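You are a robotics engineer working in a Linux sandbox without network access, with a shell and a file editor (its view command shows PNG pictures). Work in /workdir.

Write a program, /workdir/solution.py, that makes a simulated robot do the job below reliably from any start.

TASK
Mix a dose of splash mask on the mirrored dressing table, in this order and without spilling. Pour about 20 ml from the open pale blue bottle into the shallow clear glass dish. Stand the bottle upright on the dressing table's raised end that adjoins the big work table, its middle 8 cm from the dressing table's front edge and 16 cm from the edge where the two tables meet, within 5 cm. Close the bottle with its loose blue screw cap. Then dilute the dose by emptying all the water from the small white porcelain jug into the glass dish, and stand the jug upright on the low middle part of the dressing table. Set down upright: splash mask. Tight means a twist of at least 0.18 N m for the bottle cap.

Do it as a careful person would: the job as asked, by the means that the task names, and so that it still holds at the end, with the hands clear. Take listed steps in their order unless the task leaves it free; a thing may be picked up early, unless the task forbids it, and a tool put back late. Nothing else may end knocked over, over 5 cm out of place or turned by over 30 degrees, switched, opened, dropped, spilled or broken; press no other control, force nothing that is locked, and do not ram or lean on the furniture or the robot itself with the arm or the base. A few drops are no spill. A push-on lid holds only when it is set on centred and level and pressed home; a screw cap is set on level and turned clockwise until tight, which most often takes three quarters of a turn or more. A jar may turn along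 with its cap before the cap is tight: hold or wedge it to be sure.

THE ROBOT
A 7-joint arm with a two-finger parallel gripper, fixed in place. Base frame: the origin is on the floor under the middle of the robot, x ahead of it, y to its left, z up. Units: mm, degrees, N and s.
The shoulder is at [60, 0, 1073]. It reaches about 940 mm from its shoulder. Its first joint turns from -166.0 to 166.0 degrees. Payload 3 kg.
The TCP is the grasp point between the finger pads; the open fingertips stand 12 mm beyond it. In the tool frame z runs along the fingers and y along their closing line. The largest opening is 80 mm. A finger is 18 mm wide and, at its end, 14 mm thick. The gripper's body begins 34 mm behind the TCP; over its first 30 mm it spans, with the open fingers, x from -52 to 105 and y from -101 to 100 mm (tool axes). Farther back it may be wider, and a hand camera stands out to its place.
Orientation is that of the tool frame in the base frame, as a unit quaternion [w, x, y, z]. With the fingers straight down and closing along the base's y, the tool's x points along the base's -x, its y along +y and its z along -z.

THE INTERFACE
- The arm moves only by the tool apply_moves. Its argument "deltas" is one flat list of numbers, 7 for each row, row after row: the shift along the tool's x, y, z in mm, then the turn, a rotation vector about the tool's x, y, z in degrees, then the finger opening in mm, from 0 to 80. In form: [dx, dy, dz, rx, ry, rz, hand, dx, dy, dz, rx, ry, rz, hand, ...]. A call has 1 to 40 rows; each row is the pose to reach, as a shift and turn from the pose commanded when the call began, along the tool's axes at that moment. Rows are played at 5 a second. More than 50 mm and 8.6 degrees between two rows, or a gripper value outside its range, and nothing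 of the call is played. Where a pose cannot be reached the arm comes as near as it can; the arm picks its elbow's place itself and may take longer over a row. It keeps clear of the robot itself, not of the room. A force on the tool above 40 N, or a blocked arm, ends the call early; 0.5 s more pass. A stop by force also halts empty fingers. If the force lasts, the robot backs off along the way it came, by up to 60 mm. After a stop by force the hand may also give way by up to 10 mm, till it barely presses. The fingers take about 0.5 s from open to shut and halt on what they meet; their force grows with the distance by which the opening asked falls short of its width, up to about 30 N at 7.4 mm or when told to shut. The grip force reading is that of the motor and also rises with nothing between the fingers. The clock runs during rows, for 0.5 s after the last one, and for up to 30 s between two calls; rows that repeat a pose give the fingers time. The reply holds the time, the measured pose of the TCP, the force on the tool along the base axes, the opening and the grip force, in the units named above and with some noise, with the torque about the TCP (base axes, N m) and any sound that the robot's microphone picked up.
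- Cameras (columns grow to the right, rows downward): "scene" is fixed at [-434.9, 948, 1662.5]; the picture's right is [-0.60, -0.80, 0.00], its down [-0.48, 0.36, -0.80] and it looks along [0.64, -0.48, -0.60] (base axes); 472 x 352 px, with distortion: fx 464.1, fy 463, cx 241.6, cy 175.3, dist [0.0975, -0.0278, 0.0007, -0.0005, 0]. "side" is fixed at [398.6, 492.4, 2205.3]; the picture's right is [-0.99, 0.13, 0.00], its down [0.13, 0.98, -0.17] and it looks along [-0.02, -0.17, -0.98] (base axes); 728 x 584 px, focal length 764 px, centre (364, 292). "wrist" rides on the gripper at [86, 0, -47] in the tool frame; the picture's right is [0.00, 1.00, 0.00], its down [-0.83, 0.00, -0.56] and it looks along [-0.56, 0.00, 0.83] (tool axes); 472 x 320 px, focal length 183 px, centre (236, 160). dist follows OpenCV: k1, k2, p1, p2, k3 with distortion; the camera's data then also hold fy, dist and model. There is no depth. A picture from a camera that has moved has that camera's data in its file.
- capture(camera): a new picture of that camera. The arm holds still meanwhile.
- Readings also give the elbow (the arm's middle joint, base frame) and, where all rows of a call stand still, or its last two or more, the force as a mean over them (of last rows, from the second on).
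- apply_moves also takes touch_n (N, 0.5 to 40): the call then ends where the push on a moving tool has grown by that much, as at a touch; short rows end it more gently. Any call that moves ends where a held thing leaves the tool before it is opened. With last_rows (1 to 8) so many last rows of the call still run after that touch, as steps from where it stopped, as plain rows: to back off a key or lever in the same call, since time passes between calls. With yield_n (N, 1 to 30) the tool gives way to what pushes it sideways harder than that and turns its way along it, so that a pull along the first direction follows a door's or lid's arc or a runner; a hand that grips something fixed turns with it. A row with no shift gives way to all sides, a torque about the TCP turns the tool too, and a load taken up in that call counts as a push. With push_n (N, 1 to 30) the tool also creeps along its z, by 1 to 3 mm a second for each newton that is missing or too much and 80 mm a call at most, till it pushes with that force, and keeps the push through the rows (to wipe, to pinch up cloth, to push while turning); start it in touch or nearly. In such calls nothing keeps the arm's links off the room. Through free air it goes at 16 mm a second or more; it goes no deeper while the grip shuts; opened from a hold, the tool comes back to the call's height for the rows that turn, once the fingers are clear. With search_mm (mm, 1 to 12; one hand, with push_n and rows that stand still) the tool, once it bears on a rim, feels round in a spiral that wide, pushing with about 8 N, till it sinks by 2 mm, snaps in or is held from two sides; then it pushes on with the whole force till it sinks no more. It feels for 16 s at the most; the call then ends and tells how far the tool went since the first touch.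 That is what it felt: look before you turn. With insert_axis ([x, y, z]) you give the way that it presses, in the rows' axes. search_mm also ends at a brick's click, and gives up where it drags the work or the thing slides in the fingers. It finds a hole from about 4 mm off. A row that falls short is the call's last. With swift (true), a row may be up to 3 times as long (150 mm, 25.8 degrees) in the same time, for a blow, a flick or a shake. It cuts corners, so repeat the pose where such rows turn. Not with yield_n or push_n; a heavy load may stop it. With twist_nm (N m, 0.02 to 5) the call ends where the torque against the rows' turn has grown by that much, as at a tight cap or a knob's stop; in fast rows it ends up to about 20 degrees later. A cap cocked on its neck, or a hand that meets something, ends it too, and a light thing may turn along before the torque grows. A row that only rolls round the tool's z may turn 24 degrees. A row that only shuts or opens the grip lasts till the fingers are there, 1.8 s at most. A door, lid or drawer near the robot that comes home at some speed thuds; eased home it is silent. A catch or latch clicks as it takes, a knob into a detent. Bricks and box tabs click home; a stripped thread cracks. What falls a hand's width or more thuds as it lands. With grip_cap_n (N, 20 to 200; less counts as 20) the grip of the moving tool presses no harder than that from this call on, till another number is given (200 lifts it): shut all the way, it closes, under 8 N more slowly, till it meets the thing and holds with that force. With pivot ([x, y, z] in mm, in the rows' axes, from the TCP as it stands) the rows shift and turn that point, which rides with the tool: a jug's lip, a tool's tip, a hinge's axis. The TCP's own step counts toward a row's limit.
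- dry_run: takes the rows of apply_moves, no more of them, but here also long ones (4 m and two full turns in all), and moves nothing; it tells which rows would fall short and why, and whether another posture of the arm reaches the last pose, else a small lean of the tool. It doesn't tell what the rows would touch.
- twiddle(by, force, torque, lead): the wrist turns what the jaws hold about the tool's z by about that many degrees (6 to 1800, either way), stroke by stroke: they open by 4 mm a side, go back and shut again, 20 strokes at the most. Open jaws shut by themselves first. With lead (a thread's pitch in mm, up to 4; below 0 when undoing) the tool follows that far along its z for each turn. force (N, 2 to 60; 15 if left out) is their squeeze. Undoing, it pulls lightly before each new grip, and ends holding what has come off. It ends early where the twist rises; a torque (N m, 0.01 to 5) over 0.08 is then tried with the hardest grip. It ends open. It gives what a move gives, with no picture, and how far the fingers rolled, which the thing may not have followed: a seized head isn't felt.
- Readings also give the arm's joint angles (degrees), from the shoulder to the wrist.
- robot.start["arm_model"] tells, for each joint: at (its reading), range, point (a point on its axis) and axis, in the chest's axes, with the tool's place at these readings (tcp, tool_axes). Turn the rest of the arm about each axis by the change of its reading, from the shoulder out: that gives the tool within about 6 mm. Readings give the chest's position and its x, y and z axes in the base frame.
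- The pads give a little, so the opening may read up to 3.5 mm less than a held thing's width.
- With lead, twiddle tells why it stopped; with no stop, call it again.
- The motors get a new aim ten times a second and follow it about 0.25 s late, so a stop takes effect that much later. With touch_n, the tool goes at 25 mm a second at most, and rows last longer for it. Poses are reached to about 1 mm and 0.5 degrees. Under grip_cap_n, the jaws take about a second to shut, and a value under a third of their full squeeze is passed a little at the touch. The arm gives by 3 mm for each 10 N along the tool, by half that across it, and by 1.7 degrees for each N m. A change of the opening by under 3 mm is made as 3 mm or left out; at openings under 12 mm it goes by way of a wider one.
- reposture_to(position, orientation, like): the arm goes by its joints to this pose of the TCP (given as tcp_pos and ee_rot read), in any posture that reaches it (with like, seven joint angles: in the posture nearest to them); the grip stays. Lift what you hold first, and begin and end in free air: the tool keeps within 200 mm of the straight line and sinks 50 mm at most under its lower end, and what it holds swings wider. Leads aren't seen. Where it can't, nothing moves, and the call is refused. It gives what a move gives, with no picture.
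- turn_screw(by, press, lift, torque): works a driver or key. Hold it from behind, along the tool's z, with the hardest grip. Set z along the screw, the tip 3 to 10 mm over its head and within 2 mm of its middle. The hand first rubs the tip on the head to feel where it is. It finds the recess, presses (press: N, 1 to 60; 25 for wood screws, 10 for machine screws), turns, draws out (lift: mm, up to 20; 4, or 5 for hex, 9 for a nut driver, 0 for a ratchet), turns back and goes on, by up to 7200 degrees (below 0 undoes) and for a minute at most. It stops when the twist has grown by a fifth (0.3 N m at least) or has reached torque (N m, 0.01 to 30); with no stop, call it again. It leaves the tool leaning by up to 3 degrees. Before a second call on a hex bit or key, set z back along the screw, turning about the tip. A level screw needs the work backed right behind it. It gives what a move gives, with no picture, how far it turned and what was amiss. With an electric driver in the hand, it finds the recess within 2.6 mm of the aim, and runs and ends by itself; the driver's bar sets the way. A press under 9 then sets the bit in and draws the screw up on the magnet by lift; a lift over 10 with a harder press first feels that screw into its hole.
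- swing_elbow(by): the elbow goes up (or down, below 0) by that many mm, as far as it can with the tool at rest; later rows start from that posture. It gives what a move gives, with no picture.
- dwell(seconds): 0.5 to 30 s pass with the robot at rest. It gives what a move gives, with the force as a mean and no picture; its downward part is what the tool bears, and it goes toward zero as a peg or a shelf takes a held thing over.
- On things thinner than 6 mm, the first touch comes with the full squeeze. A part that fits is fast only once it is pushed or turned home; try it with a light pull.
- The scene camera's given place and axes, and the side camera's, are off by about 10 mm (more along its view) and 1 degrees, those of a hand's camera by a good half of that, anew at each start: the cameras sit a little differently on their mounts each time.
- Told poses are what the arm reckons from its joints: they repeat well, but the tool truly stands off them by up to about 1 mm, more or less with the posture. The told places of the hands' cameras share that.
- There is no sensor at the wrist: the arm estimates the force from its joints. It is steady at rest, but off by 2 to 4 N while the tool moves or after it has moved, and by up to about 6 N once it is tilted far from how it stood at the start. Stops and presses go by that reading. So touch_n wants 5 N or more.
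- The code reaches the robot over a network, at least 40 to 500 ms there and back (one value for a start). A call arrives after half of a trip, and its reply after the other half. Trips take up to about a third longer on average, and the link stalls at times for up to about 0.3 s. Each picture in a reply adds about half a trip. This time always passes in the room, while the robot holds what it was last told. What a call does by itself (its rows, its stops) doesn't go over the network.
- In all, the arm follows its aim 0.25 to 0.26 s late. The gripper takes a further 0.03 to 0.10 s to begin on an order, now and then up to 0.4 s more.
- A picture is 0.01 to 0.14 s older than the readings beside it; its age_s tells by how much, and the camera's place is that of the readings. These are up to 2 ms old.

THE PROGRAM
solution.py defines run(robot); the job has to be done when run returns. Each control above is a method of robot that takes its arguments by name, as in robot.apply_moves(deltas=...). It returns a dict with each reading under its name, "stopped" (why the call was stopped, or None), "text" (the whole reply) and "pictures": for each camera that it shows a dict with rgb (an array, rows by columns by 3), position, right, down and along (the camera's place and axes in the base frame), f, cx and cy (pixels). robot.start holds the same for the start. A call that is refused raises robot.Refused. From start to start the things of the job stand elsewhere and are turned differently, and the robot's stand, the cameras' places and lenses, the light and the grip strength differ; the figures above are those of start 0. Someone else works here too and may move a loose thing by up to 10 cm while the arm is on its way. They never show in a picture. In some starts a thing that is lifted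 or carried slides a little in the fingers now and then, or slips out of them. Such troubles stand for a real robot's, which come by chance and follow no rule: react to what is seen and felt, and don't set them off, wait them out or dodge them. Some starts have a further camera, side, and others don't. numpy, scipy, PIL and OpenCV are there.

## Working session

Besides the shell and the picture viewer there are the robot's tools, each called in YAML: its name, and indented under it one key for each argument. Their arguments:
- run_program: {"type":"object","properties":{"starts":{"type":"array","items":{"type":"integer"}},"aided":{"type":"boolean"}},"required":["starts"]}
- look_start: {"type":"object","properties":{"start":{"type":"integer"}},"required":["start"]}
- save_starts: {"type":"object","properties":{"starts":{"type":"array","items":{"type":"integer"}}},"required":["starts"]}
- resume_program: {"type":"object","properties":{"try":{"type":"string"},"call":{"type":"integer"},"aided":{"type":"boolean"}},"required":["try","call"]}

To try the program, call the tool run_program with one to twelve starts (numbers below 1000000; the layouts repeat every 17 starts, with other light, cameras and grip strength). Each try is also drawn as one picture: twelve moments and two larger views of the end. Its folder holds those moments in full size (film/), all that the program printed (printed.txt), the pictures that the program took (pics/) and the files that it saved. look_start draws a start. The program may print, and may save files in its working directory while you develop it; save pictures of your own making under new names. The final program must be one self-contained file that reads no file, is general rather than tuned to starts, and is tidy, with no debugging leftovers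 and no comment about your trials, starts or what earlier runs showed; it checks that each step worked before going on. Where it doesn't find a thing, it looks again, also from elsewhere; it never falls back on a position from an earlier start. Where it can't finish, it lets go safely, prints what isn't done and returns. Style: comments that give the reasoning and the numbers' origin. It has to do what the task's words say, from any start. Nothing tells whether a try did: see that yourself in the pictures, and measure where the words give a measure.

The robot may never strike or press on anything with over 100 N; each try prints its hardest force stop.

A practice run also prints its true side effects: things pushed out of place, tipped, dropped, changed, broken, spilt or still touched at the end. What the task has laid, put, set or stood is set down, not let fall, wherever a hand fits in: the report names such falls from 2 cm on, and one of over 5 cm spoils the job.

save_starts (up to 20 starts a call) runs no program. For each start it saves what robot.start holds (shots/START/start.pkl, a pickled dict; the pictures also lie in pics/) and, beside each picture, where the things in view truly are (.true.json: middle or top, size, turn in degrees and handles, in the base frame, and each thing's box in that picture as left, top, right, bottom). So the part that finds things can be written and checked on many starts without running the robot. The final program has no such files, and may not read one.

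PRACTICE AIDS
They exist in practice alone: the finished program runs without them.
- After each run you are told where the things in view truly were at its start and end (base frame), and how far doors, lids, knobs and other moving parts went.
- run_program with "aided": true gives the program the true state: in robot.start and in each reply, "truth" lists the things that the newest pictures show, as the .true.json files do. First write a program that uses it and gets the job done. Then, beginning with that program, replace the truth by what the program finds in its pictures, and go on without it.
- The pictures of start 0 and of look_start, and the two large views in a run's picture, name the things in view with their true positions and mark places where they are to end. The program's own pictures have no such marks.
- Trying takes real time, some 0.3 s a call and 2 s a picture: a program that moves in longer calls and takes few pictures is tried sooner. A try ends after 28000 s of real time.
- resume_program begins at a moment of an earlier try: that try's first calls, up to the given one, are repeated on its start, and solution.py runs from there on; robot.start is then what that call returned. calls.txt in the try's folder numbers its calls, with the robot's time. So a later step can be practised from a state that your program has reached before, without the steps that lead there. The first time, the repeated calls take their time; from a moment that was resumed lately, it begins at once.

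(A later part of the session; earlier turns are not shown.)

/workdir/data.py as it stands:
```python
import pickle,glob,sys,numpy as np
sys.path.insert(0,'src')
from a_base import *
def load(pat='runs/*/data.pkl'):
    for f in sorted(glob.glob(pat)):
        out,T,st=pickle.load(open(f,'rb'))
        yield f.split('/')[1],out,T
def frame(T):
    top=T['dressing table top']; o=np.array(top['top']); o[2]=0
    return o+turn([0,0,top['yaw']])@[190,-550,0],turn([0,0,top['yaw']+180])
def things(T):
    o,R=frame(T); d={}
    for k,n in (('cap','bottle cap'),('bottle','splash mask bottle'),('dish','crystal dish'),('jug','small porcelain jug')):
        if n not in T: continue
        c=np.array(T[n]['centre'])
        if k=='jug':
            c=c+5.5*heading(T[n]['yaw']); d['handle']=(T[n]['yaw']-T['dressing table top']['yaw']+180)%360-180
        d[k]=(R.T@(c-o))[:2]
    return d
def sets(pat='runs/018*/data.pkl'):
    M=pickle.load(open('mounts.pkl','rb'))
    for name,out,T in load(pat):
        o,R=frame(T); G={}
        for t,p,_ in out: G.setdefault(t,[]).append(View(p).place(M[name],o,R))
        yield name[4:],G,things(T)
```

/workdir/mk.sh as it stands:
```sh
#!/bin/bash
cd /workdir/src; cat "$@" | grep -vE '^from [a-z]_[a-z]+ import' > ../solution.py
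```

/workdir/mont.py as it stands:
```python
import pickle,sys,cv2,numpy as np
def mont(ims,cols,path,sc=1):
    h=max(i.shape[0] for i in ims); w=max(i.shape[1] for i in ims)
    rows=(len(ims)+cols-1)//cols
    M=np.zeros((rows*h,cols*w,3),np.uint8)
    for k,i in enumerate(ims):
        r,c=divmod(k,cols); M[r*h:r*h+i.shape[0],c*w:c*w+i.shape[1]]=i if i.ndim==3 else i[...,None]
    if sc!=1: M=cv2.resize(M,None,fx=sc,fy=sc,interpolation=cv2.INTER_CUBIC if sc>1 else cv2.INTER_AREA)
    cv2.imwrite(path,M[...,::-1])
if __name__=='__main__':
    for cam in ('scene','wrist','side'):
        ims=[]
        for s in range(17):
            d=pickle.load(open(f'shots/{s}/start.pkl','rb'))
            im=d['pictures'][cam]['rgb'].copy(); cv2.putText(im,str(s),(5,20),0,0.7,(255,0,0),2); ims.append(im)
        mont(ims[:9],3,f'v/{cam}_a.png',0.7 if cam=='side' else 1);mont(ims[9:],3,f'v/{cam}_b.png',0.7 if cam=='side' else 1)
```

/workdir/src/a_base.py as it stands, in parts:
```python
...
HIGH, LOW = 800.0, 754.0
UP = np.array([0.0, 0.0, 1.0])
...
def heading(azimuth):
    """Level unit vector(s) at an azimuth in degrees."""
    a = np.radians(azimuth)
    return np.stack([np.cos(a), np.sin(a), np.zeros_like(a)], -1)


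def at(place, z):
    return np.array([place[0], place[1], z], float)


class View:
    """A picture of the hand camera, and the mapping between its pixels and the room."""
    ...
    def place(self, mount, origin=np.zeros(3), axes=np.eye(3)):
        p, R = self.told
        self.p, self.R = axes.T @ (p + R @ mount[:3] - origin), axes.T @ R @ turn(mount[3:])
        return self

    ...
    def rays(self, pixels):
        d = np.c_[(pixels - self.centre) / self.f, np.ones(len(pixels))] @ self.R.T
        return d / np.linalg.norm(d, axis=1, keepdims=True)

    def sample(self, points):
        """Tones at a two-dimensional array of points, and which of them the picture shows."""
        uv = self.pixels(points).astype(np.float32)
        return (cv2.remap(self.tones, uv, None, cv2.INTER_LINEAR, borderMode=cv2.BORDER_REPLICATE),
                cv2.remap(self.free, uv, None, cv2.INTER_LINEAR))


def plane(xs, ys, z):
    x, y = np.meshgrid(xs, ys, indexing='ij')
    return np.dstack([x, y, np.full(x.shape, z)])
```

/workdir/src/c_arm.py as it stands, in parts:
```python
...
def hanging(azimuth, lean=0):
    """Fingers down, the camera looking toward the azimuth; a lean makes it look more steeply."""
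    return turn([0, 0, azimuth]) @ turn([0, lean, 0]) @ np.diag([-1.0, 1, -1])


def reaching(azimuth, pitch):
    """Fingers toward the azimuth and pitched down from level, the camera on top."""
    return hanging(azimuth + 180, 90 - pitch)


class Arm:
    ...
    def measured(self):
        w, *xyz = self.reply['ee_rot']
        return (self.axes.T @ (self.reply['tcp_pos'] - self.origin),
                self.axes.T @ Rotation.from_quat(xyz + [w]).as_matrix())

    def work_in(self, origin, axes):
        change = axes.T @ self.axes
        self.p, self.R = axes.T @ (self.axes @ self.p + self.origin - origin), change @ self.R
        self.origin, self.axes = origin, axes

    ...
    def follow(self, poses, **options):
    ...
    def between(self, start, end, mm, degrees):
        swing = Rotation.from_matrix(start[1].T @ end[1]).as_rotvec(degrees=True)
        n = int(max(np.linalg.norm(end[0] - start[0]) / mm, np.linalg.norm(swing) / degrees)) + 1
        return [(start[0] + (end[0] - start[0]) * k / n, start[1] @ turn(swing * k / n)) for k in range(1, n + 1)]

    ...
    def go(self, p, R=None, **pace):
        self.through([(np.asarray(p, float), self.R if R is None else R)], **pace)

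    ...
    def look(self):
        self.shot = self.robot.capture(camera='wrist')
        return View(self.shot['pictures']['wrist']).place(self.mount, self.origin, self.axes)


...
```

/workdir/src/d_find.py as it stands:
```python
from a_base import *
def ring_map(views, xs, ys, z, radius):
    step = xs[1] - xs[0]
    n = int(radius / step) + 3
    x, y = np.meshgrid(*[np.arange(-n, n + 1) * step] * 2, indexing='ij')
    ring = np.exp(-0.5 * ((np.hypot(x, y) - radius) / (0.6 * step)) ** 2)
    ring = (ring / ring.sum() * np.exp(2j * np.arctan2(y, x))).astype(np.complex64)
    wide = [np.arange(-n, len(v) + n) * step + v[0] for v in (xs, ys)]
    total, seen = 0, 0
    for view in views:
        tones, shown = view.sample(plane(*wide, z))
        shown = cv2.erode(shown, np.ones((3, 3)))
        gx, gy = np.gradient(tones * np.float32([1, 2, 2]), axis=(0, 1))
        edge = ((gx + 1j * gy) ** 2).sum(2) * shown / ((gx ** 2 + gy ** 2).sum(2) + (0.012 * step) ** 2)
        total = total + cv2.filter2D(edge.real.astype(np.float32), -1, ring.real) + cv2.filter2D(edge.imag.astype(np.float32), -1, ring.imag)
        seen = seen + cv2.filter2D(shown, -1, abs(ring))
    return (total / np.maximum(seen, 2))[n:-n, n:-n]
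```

```bash
cd /workdir && cat > src/e_cal.py <<'EOF'
from a_base import *
class Calibration:
    def __init__(self):
        self.marks, self.pairs, self.mount = [], [], np.zeros(6)

    def add(self, view):
        view.place(self.mount)
        f, size = 200, 640
        level = np.array([[f, 0, -size / 2], [0, -f, -size / 2], [0, 0, -1.0]])
        warp = level @ view.R @ np.linalg.inv([[view.f, 0, view.centre[0]], [0, view.f, view.centre[1]], [0, 0, 1]])
        grey = cv2.warpPerspective(cv2.cvtColor(view.rgb, cv2.COLOR_RGB2GRAY), warp, (size, size), flags=cv2.INTER_CUBIC, borderMode=cv2.BORDER_REPLICATE)
        shown = cv2.erode(cv2.warpPerspective(view.free, warp, (size, size)).astype(np.uint8), np.ones((7, 7)))
        points, codes = cv2.SIFT_create(contrastThreshold=CT, enable_precise_upscale=True).detectAndCompute(grey, shown)
        if len(points) < 20:
            return
        pixels = cv2.perspectiveTransform(np.array([[point.pt for point in points]]), np.linalg.inv(warp))[0]
        angles = np.array([point.angle for point in points])
        codes = np.sqrt(codes / codes.sum(1, keepdims=True))
        for other, its_pixels, its_angles, its_codes in self.marks:
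            other.place(self.mount)
            if np.linalg.norm(view.p - other.p) < 40:
                continue
            alike = (abs((angles[:, None] - its_angles + 180) % 360 - 180) < 25).astype(np.uint8)
            found = [m[0] for m in cv2.BFMatcher().knnMatch(codes, its_codes, k=2, mask=alike) if len(m) == 2 and m[0].distance < RT * m[1].distance]
            if len(found) < 8:
                continue
            here, there = pixels[[m.queryIdx for m in found]], its_pixels[[m.trainIdx for m in found]]
            near = abs(self.miss(view, other, here, there)) < 15
            if near.sum() >= 8:
                self.pairs.append((view, other, here[near], there[near]))
        self.marks.append((view, pixels, angles, codes))

    @staticmethod
    def miss(a, b, in_a, in_b):
        rays_a, rays_b, base = a.rays(in_a), b.rays(in_b), (b.p - a.p) / np.linalg.norm(b.p - a.p)
        across_a, across_b = np.cross(base, rays_a), np.cross(base, rays_b)
        return a.f * (across_a * rays_b).sum(1) / np.sqrt((across_a ** 2 + across_b ** 2).sum(1) + 1e-6)

    def solve(self):
        def misses(mount):
            for view, *_ in self.marks:
                view.place(mount)
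            return np.concatenate([self.miss(*pair) for pair in self.pairs] + [0.3 * mount / [6, 6, 12, 0.6, 0.6, 0.6]])
        for pixels in (3, 1, 0.4):
            r = least_squares(misses, self.mount, loss='cauchy', f_scale=pixels, x_scale=[1,1,1,.1,.1,.1], xtol=1e-4); self.mount = r.x
        self.sd = 0.3*np.sqrt(np.diag(np.linalg.inv(r.jac.T@r.jac))); self.n=len(r.fun); self.med=np.median(abs(r.fun))
        return self.mount
CT=0.015; RT=0.75
EOF
cat > prep.py <<'EOF'
from data import *
from e_cal import *
import time
D={}
for name,out,T in load('runs/018*/data.pkl'):
    V=[View(p) for t,p,_ in out]; t=time.time(); C=Calibration()
    for v in V[:11]: C.add(v)
    m=C.solve(); print(name[4:],m.round(2),C.sd.round(2),C.n,round(time.time()-t,1)); 
    for v in V[11:]: C.add(v)
    m=C.solve(); print('       ',m.round(2),C.sd.round(2),C.n,round(C.med,2),round(time.time()-t,1))
    D[name]=m
pickle.dump(D,open('mounts.pkl','wb'))
EOF
python prep.py
```

```text
start10 [ -1.42  -3.25 -15.27  -0.    -0.13  -0.17] [0.43 1.28 1.17 0.04 0.03 0.03] 718 2.0
        [ -1.4   -1.77 -15.27   0.08  -0.12  -0.2 ] [0.12 0.3  0.37 0.02 0.01 0.02] 2254 0.62 6.7
start11 [ 3.24 -3.85  9.97  0.17 -0.11  0.29] [0.39 0.57 0.47 0.03 0.02 0.02] 1248 2.1
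        [ 2.56 -3.28 10.29  0.21 -0.06  0.3 ] [0.08 0.21 0.21 0.01 0.01 0.01] 3510 0.42 7.4
start12 [-5.35  1.38  1.43 -0.06  0.32 -0.36] [0.35 0.66 0.44 0.04 0.03 0.02] 1064 2.3
        [-5.24  0.74  1.48 -0.12  0.3  -0.38] [0.08 0.16 0.18 0.01 0.01 0.01] 3393 0.54 8.0
start13 [-3.52 -2.83  3.93  0.07  0.05 -0.34] [0.47 0.68 0.57 0.03 0.03 0.02] 1159 1.9
        [-1.92 -2.26  3.84  0.08 -0.01 -0.39] [0.08 0.18 0.21 0.01 0.01 0.01] 3483 0.41 7.0
start14 [ 3.77  2.01  1.73  0.32 -0.07 -0.09] [0.33 0.63 0.55 0.04 0.02 0.02] 1098 1.8
        [ 4.02  2.71  1.42  0.29 -0.05 -0.13] [0.07 0.15 0.23 0.01 0.01 0.01] 3088 0.38 5.3
start15 [-3.13 -1.35  6.97  0.14 -0.6  -0.12] [0.41 0.73 0.71 0.04 0.03 0.02] 848 1.7
        [-3.17 -1.46  7.21  0.12 -0.58 -0.15] [0.09 0.19 0.26 0.01 0.01 0.01] 2786 0.47 5.6
start16 [ 1.77 -5.68 15.75  0.37  0.28 -0.25] [0.46 0.71 0.71 0.03 0.03 0.03] 867 1.7
        [ 1.39 -6.41 15.8   0.34  0.31 -0.25] [0.1  0.35 0.32 0.02 0.01 0.02] 2681 0.49 5.6
start21 [-4.11 -2.14  3.55  0.45  0.36  0.09] [0.48 1.04 0.84 0.04 0.03 0.03] 889 2.4
        [-3.45 -0.83  1.69  0.4   0.39  0.  ] [0.09 0.22 0.32 0.02 0.01 0.02] 2558 0.65 7.2
start25 [ 5.36  2.16  2.78  0.24 -0.65 -0.15] [0.27 0.45 0.35 0.03 0.02 0.01] 1412 2.2
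        [ 5.56  1.86  3.28  0.21 -0.68 -0.14] [0.07 0.16 0.18 0.01 0.01 0.01] 3004 0.34 6.2
```

```bash
cd /workdir && cat >> src/d_find.py <<'EOF'

ROUND = heading(np.arange(0, 360, 5.0))
def ring_score(views, centre, radius, spokes=ROUND, width=0.5):
    """Mean strength (0 to 1) of the edges across a level circle."""
    total = 0
    for view in views:
        (inner, outer), shown = view.sample(centre + np.array([radius - width, radius + width])[:, None, None] * spokes)
        change = np.linalg.norm((outer - inner) * [1, 2, 2], axis=1) / width
        total += (shown[0] * change / (change + 0.15)).mean()
    return total / len(views)

def climb(score, start, step):
    start = np.asarray(start, float)
    simplex = start + np.eye(len(start) + 1, len(start)) * step
    result = minimize(lambda x: -score(x), start, method='Nelder-Mead', options=dict(initial_simplex=simplex, xatol=0.02, fatol=1e-4))
    return result.x, -result.fun
EOF
cat > p5.py <<'EOF'
from data import *
from d_find import *
from mont import mont
ims=[]
for name,G,T in sets():
    s=name
    for k,z,r in (('cap',830,12.5),('bottle',934,8.3),('jug',836,18.5),('dish',783,42)):
        xs=T[k][0]+np.arange(-110,110,1.5); ys=T[k][1]+np.arange(-110,110,1.5)
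        m=ring_map(G[k],xs,ys,z,r); i,j=np.unravel_index(m.argmax(),m.shape)
        d=np.linalg.norm(plane(xs,ys,0)[...,:2]-T[k],axis=2)
        x,v=climb(lambda x: ring_score(G[k],x[:3],x[3]),[xs[i],ys[j],z,r],[1,1,1,.3])
        s+=f" | {k[0]} {m.max():.2f}/{m[d>10].max():.2f} {x[0]-T[k][0]:+.1f},{x[1]-T[k][1]:+.1f} z{x[2]:.1f} r{x[3]:.1f}"
        if name in('start10','start21','start25'):
            for v in G[k]:
                g=np.arange(-60,60)*r/60*(2.2 if k!='dish' else 1.3)
                u=v.pixels(plane(x[0]+g,x[1]+g,x[2])).astype(np.float32); ims.append(cv2.remap(v.rgb,u,None,cv2.INTER_CUBIC))
    print(s)
mont(ims,12,'v/a.png')
EOF
python p5.py
```

```text
start10 | c 0.78/0.27 -0.7,+0.9 z829.6 r12.6 | b 0.69/0.37 -0.1,+1.3 z934.5 r7.7 | j 0.71/0.31 +0.4,+1.6 z836.4 r17.8 | d 0.31/0.25 +1.3,+0.2 z784.9 r42.2
start11 | c 0.80/0.27 -1.2,+2.2 z830.0 r12.7 | b 0.75/0.40 +0.1,+2.3 z934.8 r8.4 | j 0.77/0.32 +0.6,+2.1 z836.9 r18.3 | d 0.39/0.33 +2.3,+4.1 z783.8 r42.5
start12 | c 0.77/0.26 -2.2,+0.1 z828.7 r12.5 | b 0.69/0.40 -1.1,+0.3 z935.0 r8.3 | j 0.67/0.29 -1.2,+1.0 z836.2 r17.7 | d 0.30/0.28 -3.1,+1.5 z782.5 r42.4
start13 | c 0.79/0.30 -1.3,-0.9 z829.9 r12.6 | b 0.74/0.41 -1.0,+0.6 z935.6 r8.2 | j 0.75/0.26 -0.4,-0.9 z836.1 r17.8 | d 0.33/0.31 -1.4,+1.5 z785.4 r42.3
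start14 | c 0.80/0.28 -0.4,+0.2 z829.4 r12.5 | b 0.78/0.40 +0.3,+0.1 z935.8 r7.8 | j 0.76/0.32 +0.5,+1.3 z837.6 r17.6 | d 0.34/0.30 +0.6,+1.6 z782.0 r42.8
start15 | c 0.79/0.27 -1.2,-1.1 z829.9 r12.6 | b 0.69/0.39 -1.2,-1.2 z934.4 r7.7 | j 0.71/0.30 -1.4,-1.4 z837.7 r17.8 | d 0.31/0.31 +2.0,-2.9 z785.1 r42.1
start16 | c 0.75/0.29 +1.4,+0.5 z830.7 r12.4 | b 0.74/0.44 +1.1,+0.4 z934.8 r7.8 | j 0.69/0.30 +0.9,-0.6 z836.1 r18.9 | d 0.29/0.22 +3.1,-0.3 z784.7 r42.2
start21 | c 0.77/0.34 -0.2,-0.4 z829.6 r12.5 | b 0.70/0.38 +0.3,-0.6 z935.7 r8.0 | j 0.69/0.25 -0.3,-0.3 z836.7 r17.6 | d 0.29/0.29 +27.4,-109.5 z784.0 r41.8
start25 | c 0.80/0.30 +0.2,+1.3 z830.1 r12.5 | b 0.75/0.43 +0.3,+2.1 z935.7 r7.8 | j 0.75/0.29 +1.2,+1.7 z838.3 r17.9 | d 0.34/0.31 +1.4,-1.6 z785.9 r43.0
```

View /workdir/v/a.png

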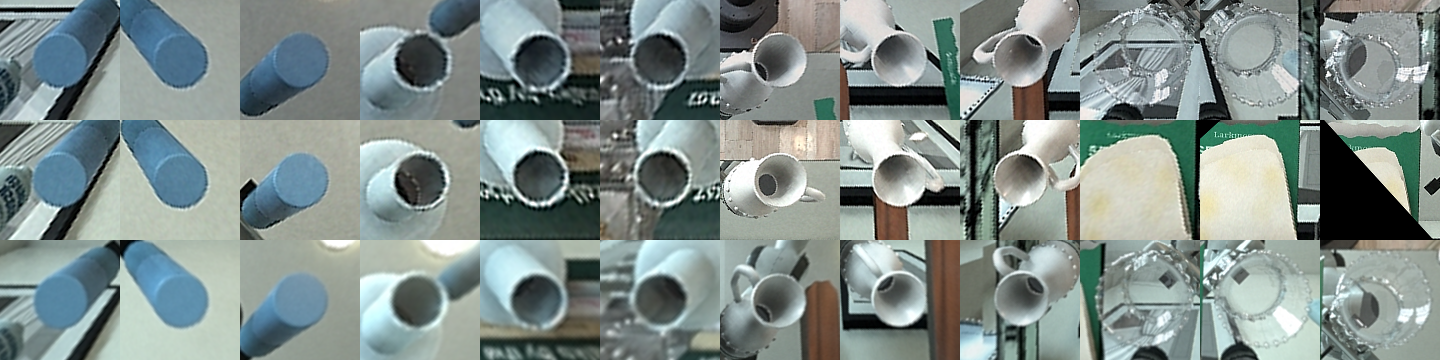

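```bash
cd /workdir && cat > p6.py <<'EOF'
from data import *
from d_find import *
from mont import mont
S={}
ims=[]
sp=heading(np.arange(360)*1.0)
for name,G,T in sets():
    k='dish'
    x,v=climb(lambda x: ring_score(G[k],x,42.3),[*T[k],784],[1,1,1])
    rr=np.arange(36,48,.5)
    strip=[]
    for v in G[k]:
        t,_=v.sample(x+rr[:,None,None]*sp); L=t[...,0]
        gt=np.gradient(L,axis=1)/0.73; gr=np.gradient(L,axis=0)/.5
        for fn,f in (('L',L),('gt2',np.tanh(abs(gt)/0.05)),('gr',np.tanh(gr/0.05)),('gt',np.tanh(gt/0.05))):
            S.setdefault((name,fn),[]).append(np.fft.rfft(f,axis=1)/360)
        strip.append(np.clip(128+400*(L-cv2.blur(L,(21,21))),0,255).astype(np.uint8))
    ims.append(np.vstack(strip))
mont(ims,2,'v/a.png',2)
for fn in ('L','gt2','gr','gt'):
    A=np.mean([abs(np.mean(v,0)) for (n,f),v in S.items() if f==fn],0)
    k=20+A[:,20:80].max(0).argmax(); print(fn,k,(A[:,k]*1000).round(),'base',(A[:,k+3].mean()*1000).round())
EOF
python p6.py
```

```text
L 29 [ 4.  4.  4.  5.  5.  5.  6.  8. 11. 13. 15. 15. 14. 12. 10.  7.  5.  5.
  7.  8.  7.  7.  8.  9.] base 5.0
gt2 31 [ 8.  9. 12. 12. 12. 11. 11. 12. 14. 14. 16. 15. 16. 16. 17. 20. 21. 23.
 21. 17. 14. 12. 11. 11.] base 10.0
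gr 32 [19. 16. 13. 15. 13. 12. 15. 22. 25. 22. 20. 31. 46. 67. 72. 57. 38. 35.
 44. 47. 38. 28. 23. 22.] base 18.0
gt 29 [24. 28. 34. 41. 45. 41. 40. 52. 67. 80. 93. 96. 85. 66. 51. 35. 31. 29.
 31. 33. 28. 23. 26. 30.] base 35.0
```

View /workdir/v/a.png

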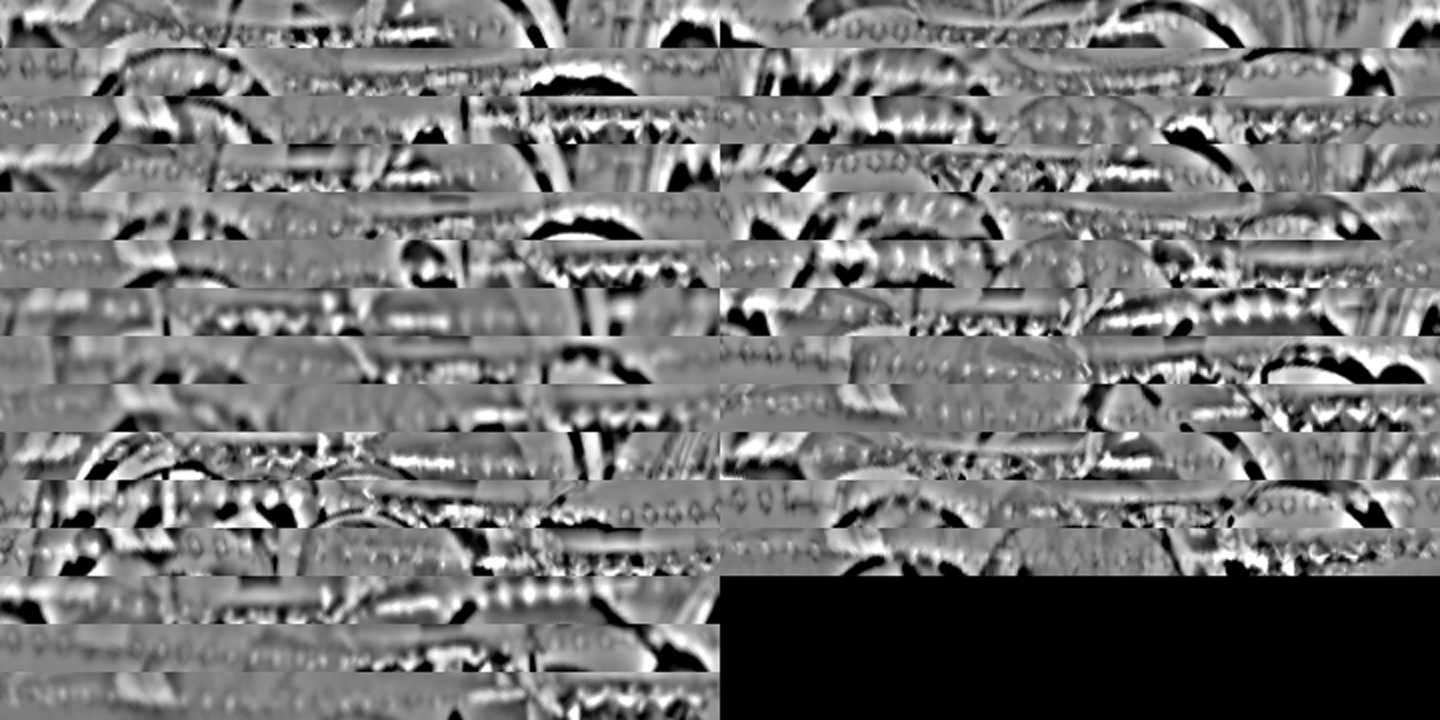

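```bash
cd /workdir && cat >> src/d_find.py <<'EOF'

def bead_map(views, xs, ys, z=784, radius=42, count=30, s1=1.0, s2=2.2, c=0.012):
    step = xs[1] - xs[0]
    n = int(radius / step) + 4
    x, y = np.meshgrid(*[np.arange(-n, n + 1) * step] * 2, indexing='ij')
    ring = np.exp(-0.5 * ((np.hypot(x, y) - radius) / 0.8) ** 2)
    ring = ring / ring.sum() * np.exp(1j * count * np.arctan2(y, x))
    wide = [np.arange(-n, len(v) + n) * step + v[0] for v in (xs, ys)]
    spots, seen = 0, 0
    for view in views:
        tones, shown = view.sample(plane(*wide, z))
        fine, coarse = (cv2.GaussianBlur(tones[..., 0], (0, 0), mm / step) for mm in (s1, s2))
        d = fine - coarse
        spots = spots + shown * d / np.sqrt(cv2.GaussianBlur(d * d, (0, 0), 3 / step) + c ** 2)
        seen = seen + shown
    spots = (spots / np.sqrt(np.maximum(seen, 1))).astype(np.float32)
    return np.hypot(cv2.filter2D(spots, -1, ring.real), cv2.filter2D(spots, -1, ring.imag))[n:-n, n:-n]
EOF
cat > p7.py <<'EOF'
from data import *
from d_find import *
S=list(sets())
def ev(tag='dish',w=8,**kw):
    o=[]
    for name,G,T in S:
        xs=T['dish'][0]+np.arange(-w,w,1.); ys=T['dish'][1]+np.arange(-w,w,1.)
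        m=bead_map(G[tag],xs,ys,**kw); d=np.linalg.norm(plane(xs,ys,0)[...,:2]-T['dish'],axis=2)
        o.append(m[d<6].max() if w<10 else m[d<6].max()/m[d>8].max())
    return np.array(o)
print('N',[(n,ev(count=n).mean().round(2)) for n in range(27,34)])
for z in (782,783,784,785): print(z,[(r,float(ev(z=z,radius=r).mean().round(2))) for r in (41,41.5,42,42.5,43)])
for kw in (dict(),dict(s1=.7,s2=1.5),dict(c=0.005),dict(s1=.7,s2=1.5,c=0.004),dict(s1=1.3,s2=2,c=0.004)):
    print(kw,ev(w=110,**kw).round(1),ev('row',w=200,**kw).round(1))
EOF
python p7.py | sed 's/np.float32//g'
```

```text
N [(27, (0.16)), (28, (0.18)), (29, (0.26)), (30, (0.34)), (31, (0.19)), (32, (0.14)), (33, (0.15))]
782 [(41, 0.15000000596046448), (41.5, 0.18000000715255737), (42, 0.2199999988079071), (42.5, 0.23999999463558197), (43, 0.25)]
783 [(41, 0.17000000178813934), (41.5, 0.23000000417232513), (42, 0.2800000011920929), (42.5, 0.3100000023841858), (43, 0.3100000023841858)]
784 [(41, 0.20999999344348907), (41.5, 0.2800000011920929), (42, 0.3400000035762787), (42.5, 0.3700000047683716), (43, 0.3499999940395355)]
785 [(41, 0.23999999463558197), (41.5, 0.30000001192092896), (42, 0.3499999940395355), (42.5, 0.3700000047683716), (43, 0.3400000035762787)]
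{} [1.2 1.8 1.5 1.4 1.6 1.7 1.8 1.1 1.6] [1.8 1.7 2.  1.9 1.5 2.3 1.7 2.1 2.1]
{'s1': 0.7, 's2': 1.5} [1.2 2.  1.6 1.4 1.6 1.7 1.7 1.1 1.5] [1.9 1.9 2.1 1.9 1.5 2.3 1.8 2.4 2.3]
{'c': 0.005} [1.2 1.8 1.5 1.4 1.6 1.7 1.7 1.1 1.6] [1.7 1.7 1.9 2.  1.5 2.1 1.7 1.9 1.9]
{'s1': 0.7, 's2': 1.5, 'c': 0.004} [1.2 1.9 1.6 1.4 1.6 1.6 1.6 1.1 1.6] [2.  1.9 2.1 2.  1.6 2.3 1.9 2.2 2.1]
{'s1': 1.3, 's2': 2, 'c': 0.004} [1.2 1.7 1.4 1.4 1.6 1.7 1.8 1.1 1.6] [1.7 1.6 1.9 1.9 1.4 2.1 1.7 1.9 1.9]
```

```bash
cd /workdir && cat > p8.py <<'EOF'
from data import *
from d_find import *
S=list(sets())
R={}
for name,G,T in S:
  for tag,V in (('close',G['dish']),('row',G['row']),('row3',G['row'][3:6])):
    w=130
    xs=T['dish'][0]+np.arange(-w,w,1.); ys=T['dish'][1]+np.arange(-w,w,1.)
    P=plane(xs,ys,0)[...,:2]-T['dish']; d=np.linalg.norm(P,axis=2)
    M={'bead':bead_map(V,xs,ys,z=784.5,radius=42.5,s1=.7,s2=1.5),'rim':ring_map(V,xs,ys,784.5,42.5),'rim44':ring_map(V,xs,ys,785,44),'rim40':ring_map(V,xs,ys,783,40),
       'foot':ring_map(V,xs,ys,757,23),'foot26':ring_map(V,xs,ys,756,26),'foot21':ring_map(V,xs,ys,758,21),'foot28':ring_map(V,xs,ys,756,28)}
    M['bead']=cv2.GaussianBlur(M['bead'],(0,0),.7)
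    M['b+r']=M['bead']+M['rim']; M['b+r+f']=M['bead']+M['rim']+0.5*M['foot']; M['all']=M['bead']+.5*(M['rim']+M['rim44']+M['foot']+M['foot26'])
    M['prod']=M['bead']*np.maximum(M['rim']+.5*M['foot']+.5*M['foot26'],0)
    for k,m in M.items():
        a=np.where(d<6,m,-9); i,j=np.unravel_index(a.argmax(),m.shape)
        R.setdefault((tag,k),[]).append((a.max(),m[d>10].max(),np.hypot(*P[i,j])))
for k,v in R.items():
    v=np.array(v); print(k,'true min %.2f mean %.2f | false max %.2f | ratio min %.2f | err mean %.1f max %.1f'%(v[:,0].min(),v[:,0].mean(),v[:,1].max(),(v[:,0]/v[:,1]).min(),v[:,2].mean(),v[:,2].max()))
EOF
python p8.py
```

```text
('close', 'bead') true min 0.25 mean 0.30 | false max 0.24 | ratio min 1.18 | err mean 1.4 max 2.2
('close', 'rim') true min 0.28 mean 0.34 | false max 0.39 | ratio min 0.72 | err mean 3.7 max 5.1
('close', 'rim44') true min 0.30 mean 0.36 | false max 0.39 | ratio min 0.82 | err mean 1.4 max 2.2
('close', 'rim40') true min 0.24 mean 0.31 | false max 0.42 | ratio min 0.72 | err mean 5.1 max 5.8
('close', 'foot') true min 0.26 mean 0.40 | false max 0.47 | ratio min 0.55 | err mean 1.9 max 4.5
('close', 'foot26') true min 0.38 mean 0.43 | false max 0.46 | ratio min 0.83 | err mean 2.2 max 5.0
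('close', 'foot21') true min 0.23 mean 0.32 | false max 0.50 | ratio min 0.55 | err mean 4.7 max 5.8
('close', 'foot28') true min 0.36 mean 0.40 | false max 0.42 | ratio min 0.89 | err mean 2.7 max 5.7
('close', 'b+r') true min 0.42 mean 0.48 | false max 0.43 | ratio min 0.97 | err mean 1.9 max 5.1
('close', 'b+r+f') true min 0.61 mean 0.66 | false max 0.53 | ratio min 1.16 | err mean 1.7 max 5.0
('close', 'all') true min 0.86 mean 0.95 | false max 0.58 | ratio min 1.52 | err mean 1.5 max 2.2
('close', 'prod') true min 0.14 mean 0.16 | false max 0.05 | ratio min 2.88 | err mean 1.5 max 2.2
('row', 'bead') true min 0.24 mean 0.36 | false max 0.20 | ratio min 1.59 | err mean 1.5 max 2.8
('row', 'rim') true min 0.31 mean 0.36 | false max 0.24 | ratio min 1.51 | err mean 2.9 max 4.5
('row', 'rim44') true min 0.31 mean 0.37 | false max 0.24 | ratio min 1.39 | err mean 1.7 max 3.2
('row', 'rim40') true min 0.27 mean 0.29 | false max 0.25 | ratio min 1.09 | err mean 3.7 max 5.8
('row', 'foot') true min 0.25 mean 0.33 | false max 0.46 | ratio min 0.60 | err mean 3.1 max 5.1
('row', 'foot26') true min 0.31 mean 0.34 | false max 0.36 | ratio min 0.88 | err mean 2.0 max 5.4
('row', 'foot21') true min 0.21 mean 0.28 | false max 0.55 | ratio min 0.43 | err mean 4.8 max 5.8
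('row', 'foot28') true min 0.28 mean 0.31 | false max 0.35 | ratio min 0.81 | err mean 3.3 max 5.0
('row', 'b+r') true min 0.51 mean 0.60 | false max 0.33 | ratio min 1.74 | err mean 1.7 max 3.0
('row', 'b+r+f') true min 0.67 mean 0.75 | false max 0.45 | ratio min 1.74 | err mean 1.5 max 2.8
('row', 'all') true min 0.91 mean 0.98 | false max 0.56 | ratio min 1.72 | err mean 1.5 max 2.8
('row', 'prod') true min 0.15 mean 0.20 | false max 0.05 | ratio min 3.64 | err mean 1.5 max 2.8
('row3', 'bead') true min 0.08 mean 0.19 | false max 0.20 | ratio min 0.39 | err mean 1.5 max 3.6
('row3', 'rim') true min 0.33 mean 0.38 | false max 0.30 | ratio min 1.16 | err mean 2.7 max 4.5
('row3', 'rim44') true min 0.31 mean 0.37 | false max 0.32 | ratio min 0.98 | err mean 1.4 max 2.2
('row3', 'rim40') true min 0.28 mean 0.31 | false max 0.31 | ratio min 0.96 | err mean 3.9 max 5.4
('row3', 'foot') true min 0.23 mean 0.31 | false max 0.57 | ratio min 0.46 | err mean 4.3 max 5.8
('row3', 'foot26') true min 0.26 mean 0.32 | false max 0.49 | ratio min 0.60 | err mean 3.3 max 5.8
('row3', 'foot21') true min 0.19 mean 0.29 | false max 0.56 | ratio min 0.38 | err mean 5.3 max 5.8
('row3', 'foot28') true min 0.27 mean 0.30 | false max 0.47 | ratio min 0.60 | err mean 2.9 max 5.1
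('row3', 'b+r') true min 0.43 mean 0.48 | false max 0.38 | ratio min 1.21 | err mean 2.6 max 4.5
('row3', 'b+r+f') true min 0.51 mean 0.60 | false max 0.54 | ratio min 0.99 | err mean 2.6 max 4.5
('row3', 'all') true min 0.68 mean 0.77 | false max 0.73 | ratio min 0.97 | err mean 1.6 max 2.8
('row3', 'prod') true min 0.05 mean 0.10 | false max 0.08 | ratio min 1.10 | err mean 1.7 max 2.8
```

```bash
cd /workdir && cat > p9.py <<'EOF'
from data import *
from d_find import *
from mont import mont
from e_cal import Calibration
import os
M=pickle.load(open('mounts.pkl','rb'))
for name,out,T in load('runs/017*/data.pkl'):
    if name in M: continue
    V=[View(p) for t,p,_ in out]; C=Calibration()
    for v in V: C.add(v)
    m=C.solve()
    # top-down views only: take the shift along the fingers from the cap's height
    o,R=frame(T); th=things(T); W=[v.place(m,o,R) for v,(t,_,_) in zip(V,out) if t=='cap']
    zs=np.arange(815,846,1.5); xs=th['cap'][0]+np.arange(-8,8,1.); ys=th['cap'][1]+np.arange(-8,8,1.)
    z=zs[np.argmax([ring_map(W,xs,ys,z,12.5).max() for z in zs])]
    x,_=climb(lambda x: ring_score(W,x,12.5),[*th['cap'],z],1)
    m[:3]+=(x[2]-829.7)*np.array([0,-.56,.83]); M[name]=m; print(name,m.round(1))
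pickle.dump(M,open('mounts.pkl','wb'))
ims=[]
az=np.arange(-180,180,3.)
for name,G,T in sets('runs/01[78]*/data.pkl'):
    V=G['jug']; c,_=climb(lambda x: ring_score(V,x,18),[*T['jug'],836.5],1); c=at(c,LOW)
    arc=np.array([(28,76),(33,73),(36.5,68),(38,62),(37.5,56),(35,50)])
    P=c+arc[:,:1,None]*heading(az)+arc[:,1:,None]*UP
    col=0; edge=0
    for v in V:
        t,_=v.sample(P)
        ref=np.median(v.sample(c+18.5*ROUND[None]+81*UP)[0][0],0)
        d=np.linalg.norm((t-ref)[...,1:],axis=2)/0.04+np.maximum(ref[0]-t[...,0]-0.25,0)/0.3
        col=col+(1/(1+d*d)).mean(0)
        tang=np.gradient(P,axis=0); n=np.cross(tang,P-v.p); n/=np.linalg.norm(n,axis=2,keepdims=True)
        e=[np.linalg.norm((v.sample(P+s*4.5*n)[0]-v.sample(P+s*2*n)[0])*[1,2,2],axis=2) for s in (1,-1)]
        e=np.minimum(*e); edge=edge+(e/(e+.1)).mean(0)
    s=name
    for m in (col,edge,col*edge):
        err=(az-T['handle']+180)%360-180
        s+=' | %+4.0f %.2f/%.2f'%(err[m.argmax()],m[abs(err)<12].max(),m[abs(err)>25].max())
    print(s)
EOF
python p9.py
```

```text
017_start0 [ 2.  -5.2 -5.7 -0.4 -0.8 -0. ]
017_start1 [-3.3 -1.5 -1.3  0.3 -0.  -0.8]
017_start2 [ 6.5 -6.3 -6.1 -0.1 -0.4  0.1]
017_start3 [ 0.2  4.7  2.1  0.  -0.3  0.2]
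017_start5 [-0.5  4.5  4.8  0.1 -0.9  0.3]
017_start6 [-2.8 -1.1 -3.  -0.3 -0.1  0.6]
017_start7 [-1.7 -1.1 -1.1  0.3 -0.4  0.1]
017_start8 [  0.3 -52.   73.1  -0.4   0.1  -0.2]
017_start9 [-0.6  3.2 -7.6  0.1  0.2 -0.1]
start0 |   -4 2.55/1.68 |   -1 2.07/1.14 |   -1 5.21/1.47
start1 |   -3 2.25/1.87 |   +0 1.30/1.26 |   +0 2.93/1.59
start2 |   +4 2.46/1.77 |   +1 1.50/1.49 |   +1 3.49/1.83
start3 |   +2 2.42/1.93 |   -1 1.69/1.45 |   -1 3.90/1.58
start5 |   -5 2.50/1.66 |   +1 2.04/1.35 |   +1 4.66/1.76
start6 |   +0 2.39/1.72 |   +0 1.53/1.15 |   +0 3.66/1.34
start7 |   +2 2.71/1.70 |   -1 1.33/1.28 |   +2 3.60/1.36
start8 | +108 0.74/1.67 |  -12 1.26/1.31 |  -69 0.85/1.83
start9 |   -5 2.47/1.76 |   +1 1.95/1.17 |   +1 4.57/1.69
start10 |   -5 2.38/1.75 |   +1 1.70/1.27 |   +1 3.52/1.55
start11 |   +5 2.43/1.65 |   -1 1.58/1.06 |   -1 3.46/1.54
start12 |   -2 2.41/1.60 |   +1 1.92/1.17 |   +1 4.57/1.61
start13 |   +2 2.44/1.80 |   -1 1.50/1.30 |   -1 3.34/2.12
start14 |   -6 2.54/1.79 |   +0 1.80/1.33 |   +0 4.29/1.49
start15 |   +3 2.39/1.64 |   +0 1.83/1.31 |   +0 4.36/1.53
start16 |   +0 2.10/1.70 |   +0 1.60/1.26 |   +0 3.36/1.37
start21 |   +3 2.55/1.81 |   +0 1.76/1.59 |   +0 4.28/1.54
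start25 |   -6 2.52/1.88 |   +0 1.78/1.39 |   +0 3.98/2.03
```

```bash
cd /workdir && cat > src/x_hand.py <<'EOF'
def run(robot):
    a=Arm(robot); a.work_in(np.array([570.,420,0]),np.eye(3)); a.hand=60
    a.go([0,-600,1050],hanging(45)); a.go([0,-600,1050],hanging(110))
    for x,y in ((80,-660),(-70,-660)):
        R=reaching(-80,20)
        a.go([x,y,900],R); a.go([x,y,805],R)
        s=a.follow(a.between((a.p,R),(np.array([x,y,755.]),R),3,5),touch_n=7)
        print(x,a.measured()[0].round(1),a.reply['force'],a.reply['ft_torque'],str(s)[:30]); a.look(); robot.capture(camera='scene')
        a.go([x,y,900],R)
    a.go([0,-600,1050],hanging(110))
    for k in range(3):
        a.go([70+k*20,-600,1000],hanging(110-60*k)); m=a.measured(); print((m[0]-a.p).round(2),Rotation.from_matrix(a.R.T@m[1]).as_rotvec(degrees=True).round(2))
        t=a.p.copy()
        for i in range(3):
            a.follow([(a.p+t-a.measured()[0],a.R)]*2); m=a.measured(); print('   ',(m[0]-t).round(2),Rotation.from_matrix(a.R.T@m[1]).as_rotvec(degrees=True).round(2))
    print(a.reply['text'])
EOF
./mk.sh a_base.py c_arm.py x_hand.py
```

```text
(no output)
```

run_program:
  starts: [4]

```text
start 4: the program ran to its end; ended at 42 s after 27 calls; force stops 0; side effects: none; picture: runs/019_start4/film.png
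truly, at the start (base frame, mm): splash mask bottle middle [735.0, 230.0, 867.0], turned -150.0 degrees; crystal dish middle [632.0, 94.0, 770.0], turned -158.0 degrees; dressing table book end top [650.0, 300.0, 800.0], turned 180.0 degrees; small porcelain jug middle [629.0, -320.0, 795.0], turned -108.0 degrees; dressing table top top [760.0, -130.0, 754.0], turned 180.0 degrees; bottle cap middle [640.0, 350.0, 815.0], turned 180.0 degrees; bamboo stirrer middle [591.0, 510.0, 803.0], turned 3.0 degrees; mask brush middle [580.0, 565.0, 804.0], turned -4.0 degrees; jar lid middle [715.0, 490.0, 839.0], turned -90.0 degrees; clay mask jar middle [715.0, 490.0, 821.0], turned -90.0 degrees; jar lid middle [766.0, 268.0, 829.0], turned -90.0 degrees; small glass jar middle [766.0, 268.0, 816.0], turned -90.0 degrees
truly, at the end (base frame, mm): splash mask bottle middle [735.0, 230.0, 867.0], turned -150.0 degrees; crystal dish middle [632.0, 94.0, 770.0], turned -158.0 degrees; dressing table book end top [650.0, 300.0, 800.0], turned 180.0 degrees; small porcelain jug middle [629.0, -320.0, 795.0], turned -108.0 degrees; dressing table top top [760.0, -130.0, 754.0], turned 180.0 degrees; torn-off sachet strip middle [707.0, -164.0, 754.0], its own corners [[754.0, -144.0, 754.0], [649.0, -162.0, 754.0], [647.0, -185.0, 754.0], [770.0, -163.0, 754.0]], 100% lying open; flower stopper middle [841.0, -34.0, 851.0], turned -128.0 degrees; used backing paper middle [694.0, -49.0, 763.0], its own corners [[631.0, -7.0, 764.0], [645.0, -5.0, 764.0], [683.0, -101.0, 765.0], [668.0, -103.0, 761.0]], 58% lying open; torn mask sachet middle [670.0, -45.0, 758.0], its own corners [[740.0, -110.0, 757.0], [744.0, 15.0, 757.0], [603.0, 19.0, 760.0], [597.0, -105.0, 759.0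]], 100% lying open; wooden incense holder middle [812.0, -297.0, 763.0], turned -177.0 degrees; lower mask half middle [861.0, -179.0, 755.0], its own corners [[825.0, -121.0, 755.0], [814.0, -228.0, 755.0], [889.0, -289.0, 755.0], [912.0, -77.0, 755.0]], 100% lying open; perfume bottle middle [844.0, -33.0, 795.0], turned -128.0 degrees; floss case lid middle [808.0, 17.0, 783.0], turned to -0.0 degrees (shut 0.0, open 115.0); dental floss case middle [808.0, 17.0, 767.0], turned -112.0 degrees; gold beaded ring middle [840.0, 62.0, 837.0], turned 180.0 degrees; jar lid middle [749.0, 60.0, 774.0], turned -90.0 degrees
truly, parts that move: floss case lid turns from 0 (shut) to 115 (open) degrees: -0 at the start, -0 to -0 on the way, -0 at the end; dressing table wide drawer slides from 0 (shut) to 257 (open) mm: 0 at the start, 0 to 0 on the way, 0 at the end; dressing table top right drawer slides from 0 (shut) to 273 (open) mm: 0 at the start, 0 to 0 on the way, 0 at the end
80 [  80.3 -660.4  787.3] [1.7, -0.2, 1.5] [0.16, 0.29, 0.27] stopped in row 8: the force on
-70 [ -69.5 -659.8  755. ] [1.8, -0.2, 0.3] [-0.03, 0.21, 0.38] None
[ 0.6  2.5 -0.3] [-0.6   0.14 -0.2 ]
    [ 0.1 -0.6 -0.6] [-0.31  0.36 -0.11]
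    [ 0.3 -0.4  0.4] [-0.31  0.36 -0.11]
    [0.3 0.4 0.6] [-0.31  0.36 -0.2 ]
[ 0.9  1.3 -0.4] [-0.15  0.31  0.2 ]
    [-0.2  0.5 -0.4] [-0.15  0.31 -0.05]
    [-0.1  0.3  0.5] [-0.15  0.31 -0.05]
    [ 0.  -0.1  0.1] [-0.15  0.31 -0.05]
[ 0.4  2.1 -0.4] [ 0.14  0.33 -0.13]
    [ 0.5 -0.1 -0.2] [ 0.25  0.21 -0.36]
    [-0.2  0.   0.5] [ 0.25  0.21 -0.36]
    [ 0.  -0.1 -1. ] [ 0.25  0.21 -0.36]
clock: 41.5
tcp_pos: [680.0, -180.1, 999.0]
ee_rot: [-0.002, 0.084, 0.996, -0.002]
force: [0.2, 1.0, 0.2]
ft_torque: [0.07, 0.21, 0.12]
opening: 60.1
grasp_force: 0.1
joint angles: [123.6, -28.4, -133.2, 100.4, -23.5, 61.7, 8.1]
elbow: [221.0, -132.9, 1324.0]
joints allow a turn about the tool's z of: [120.0, -240.0]
chest position: [-0.0, 0.1, 1073.1]
chest axes: [[1.0, 0.0, 0.0], [0.0, 1.0, 0.0], [0.0, 0.0, 1.0]]
```

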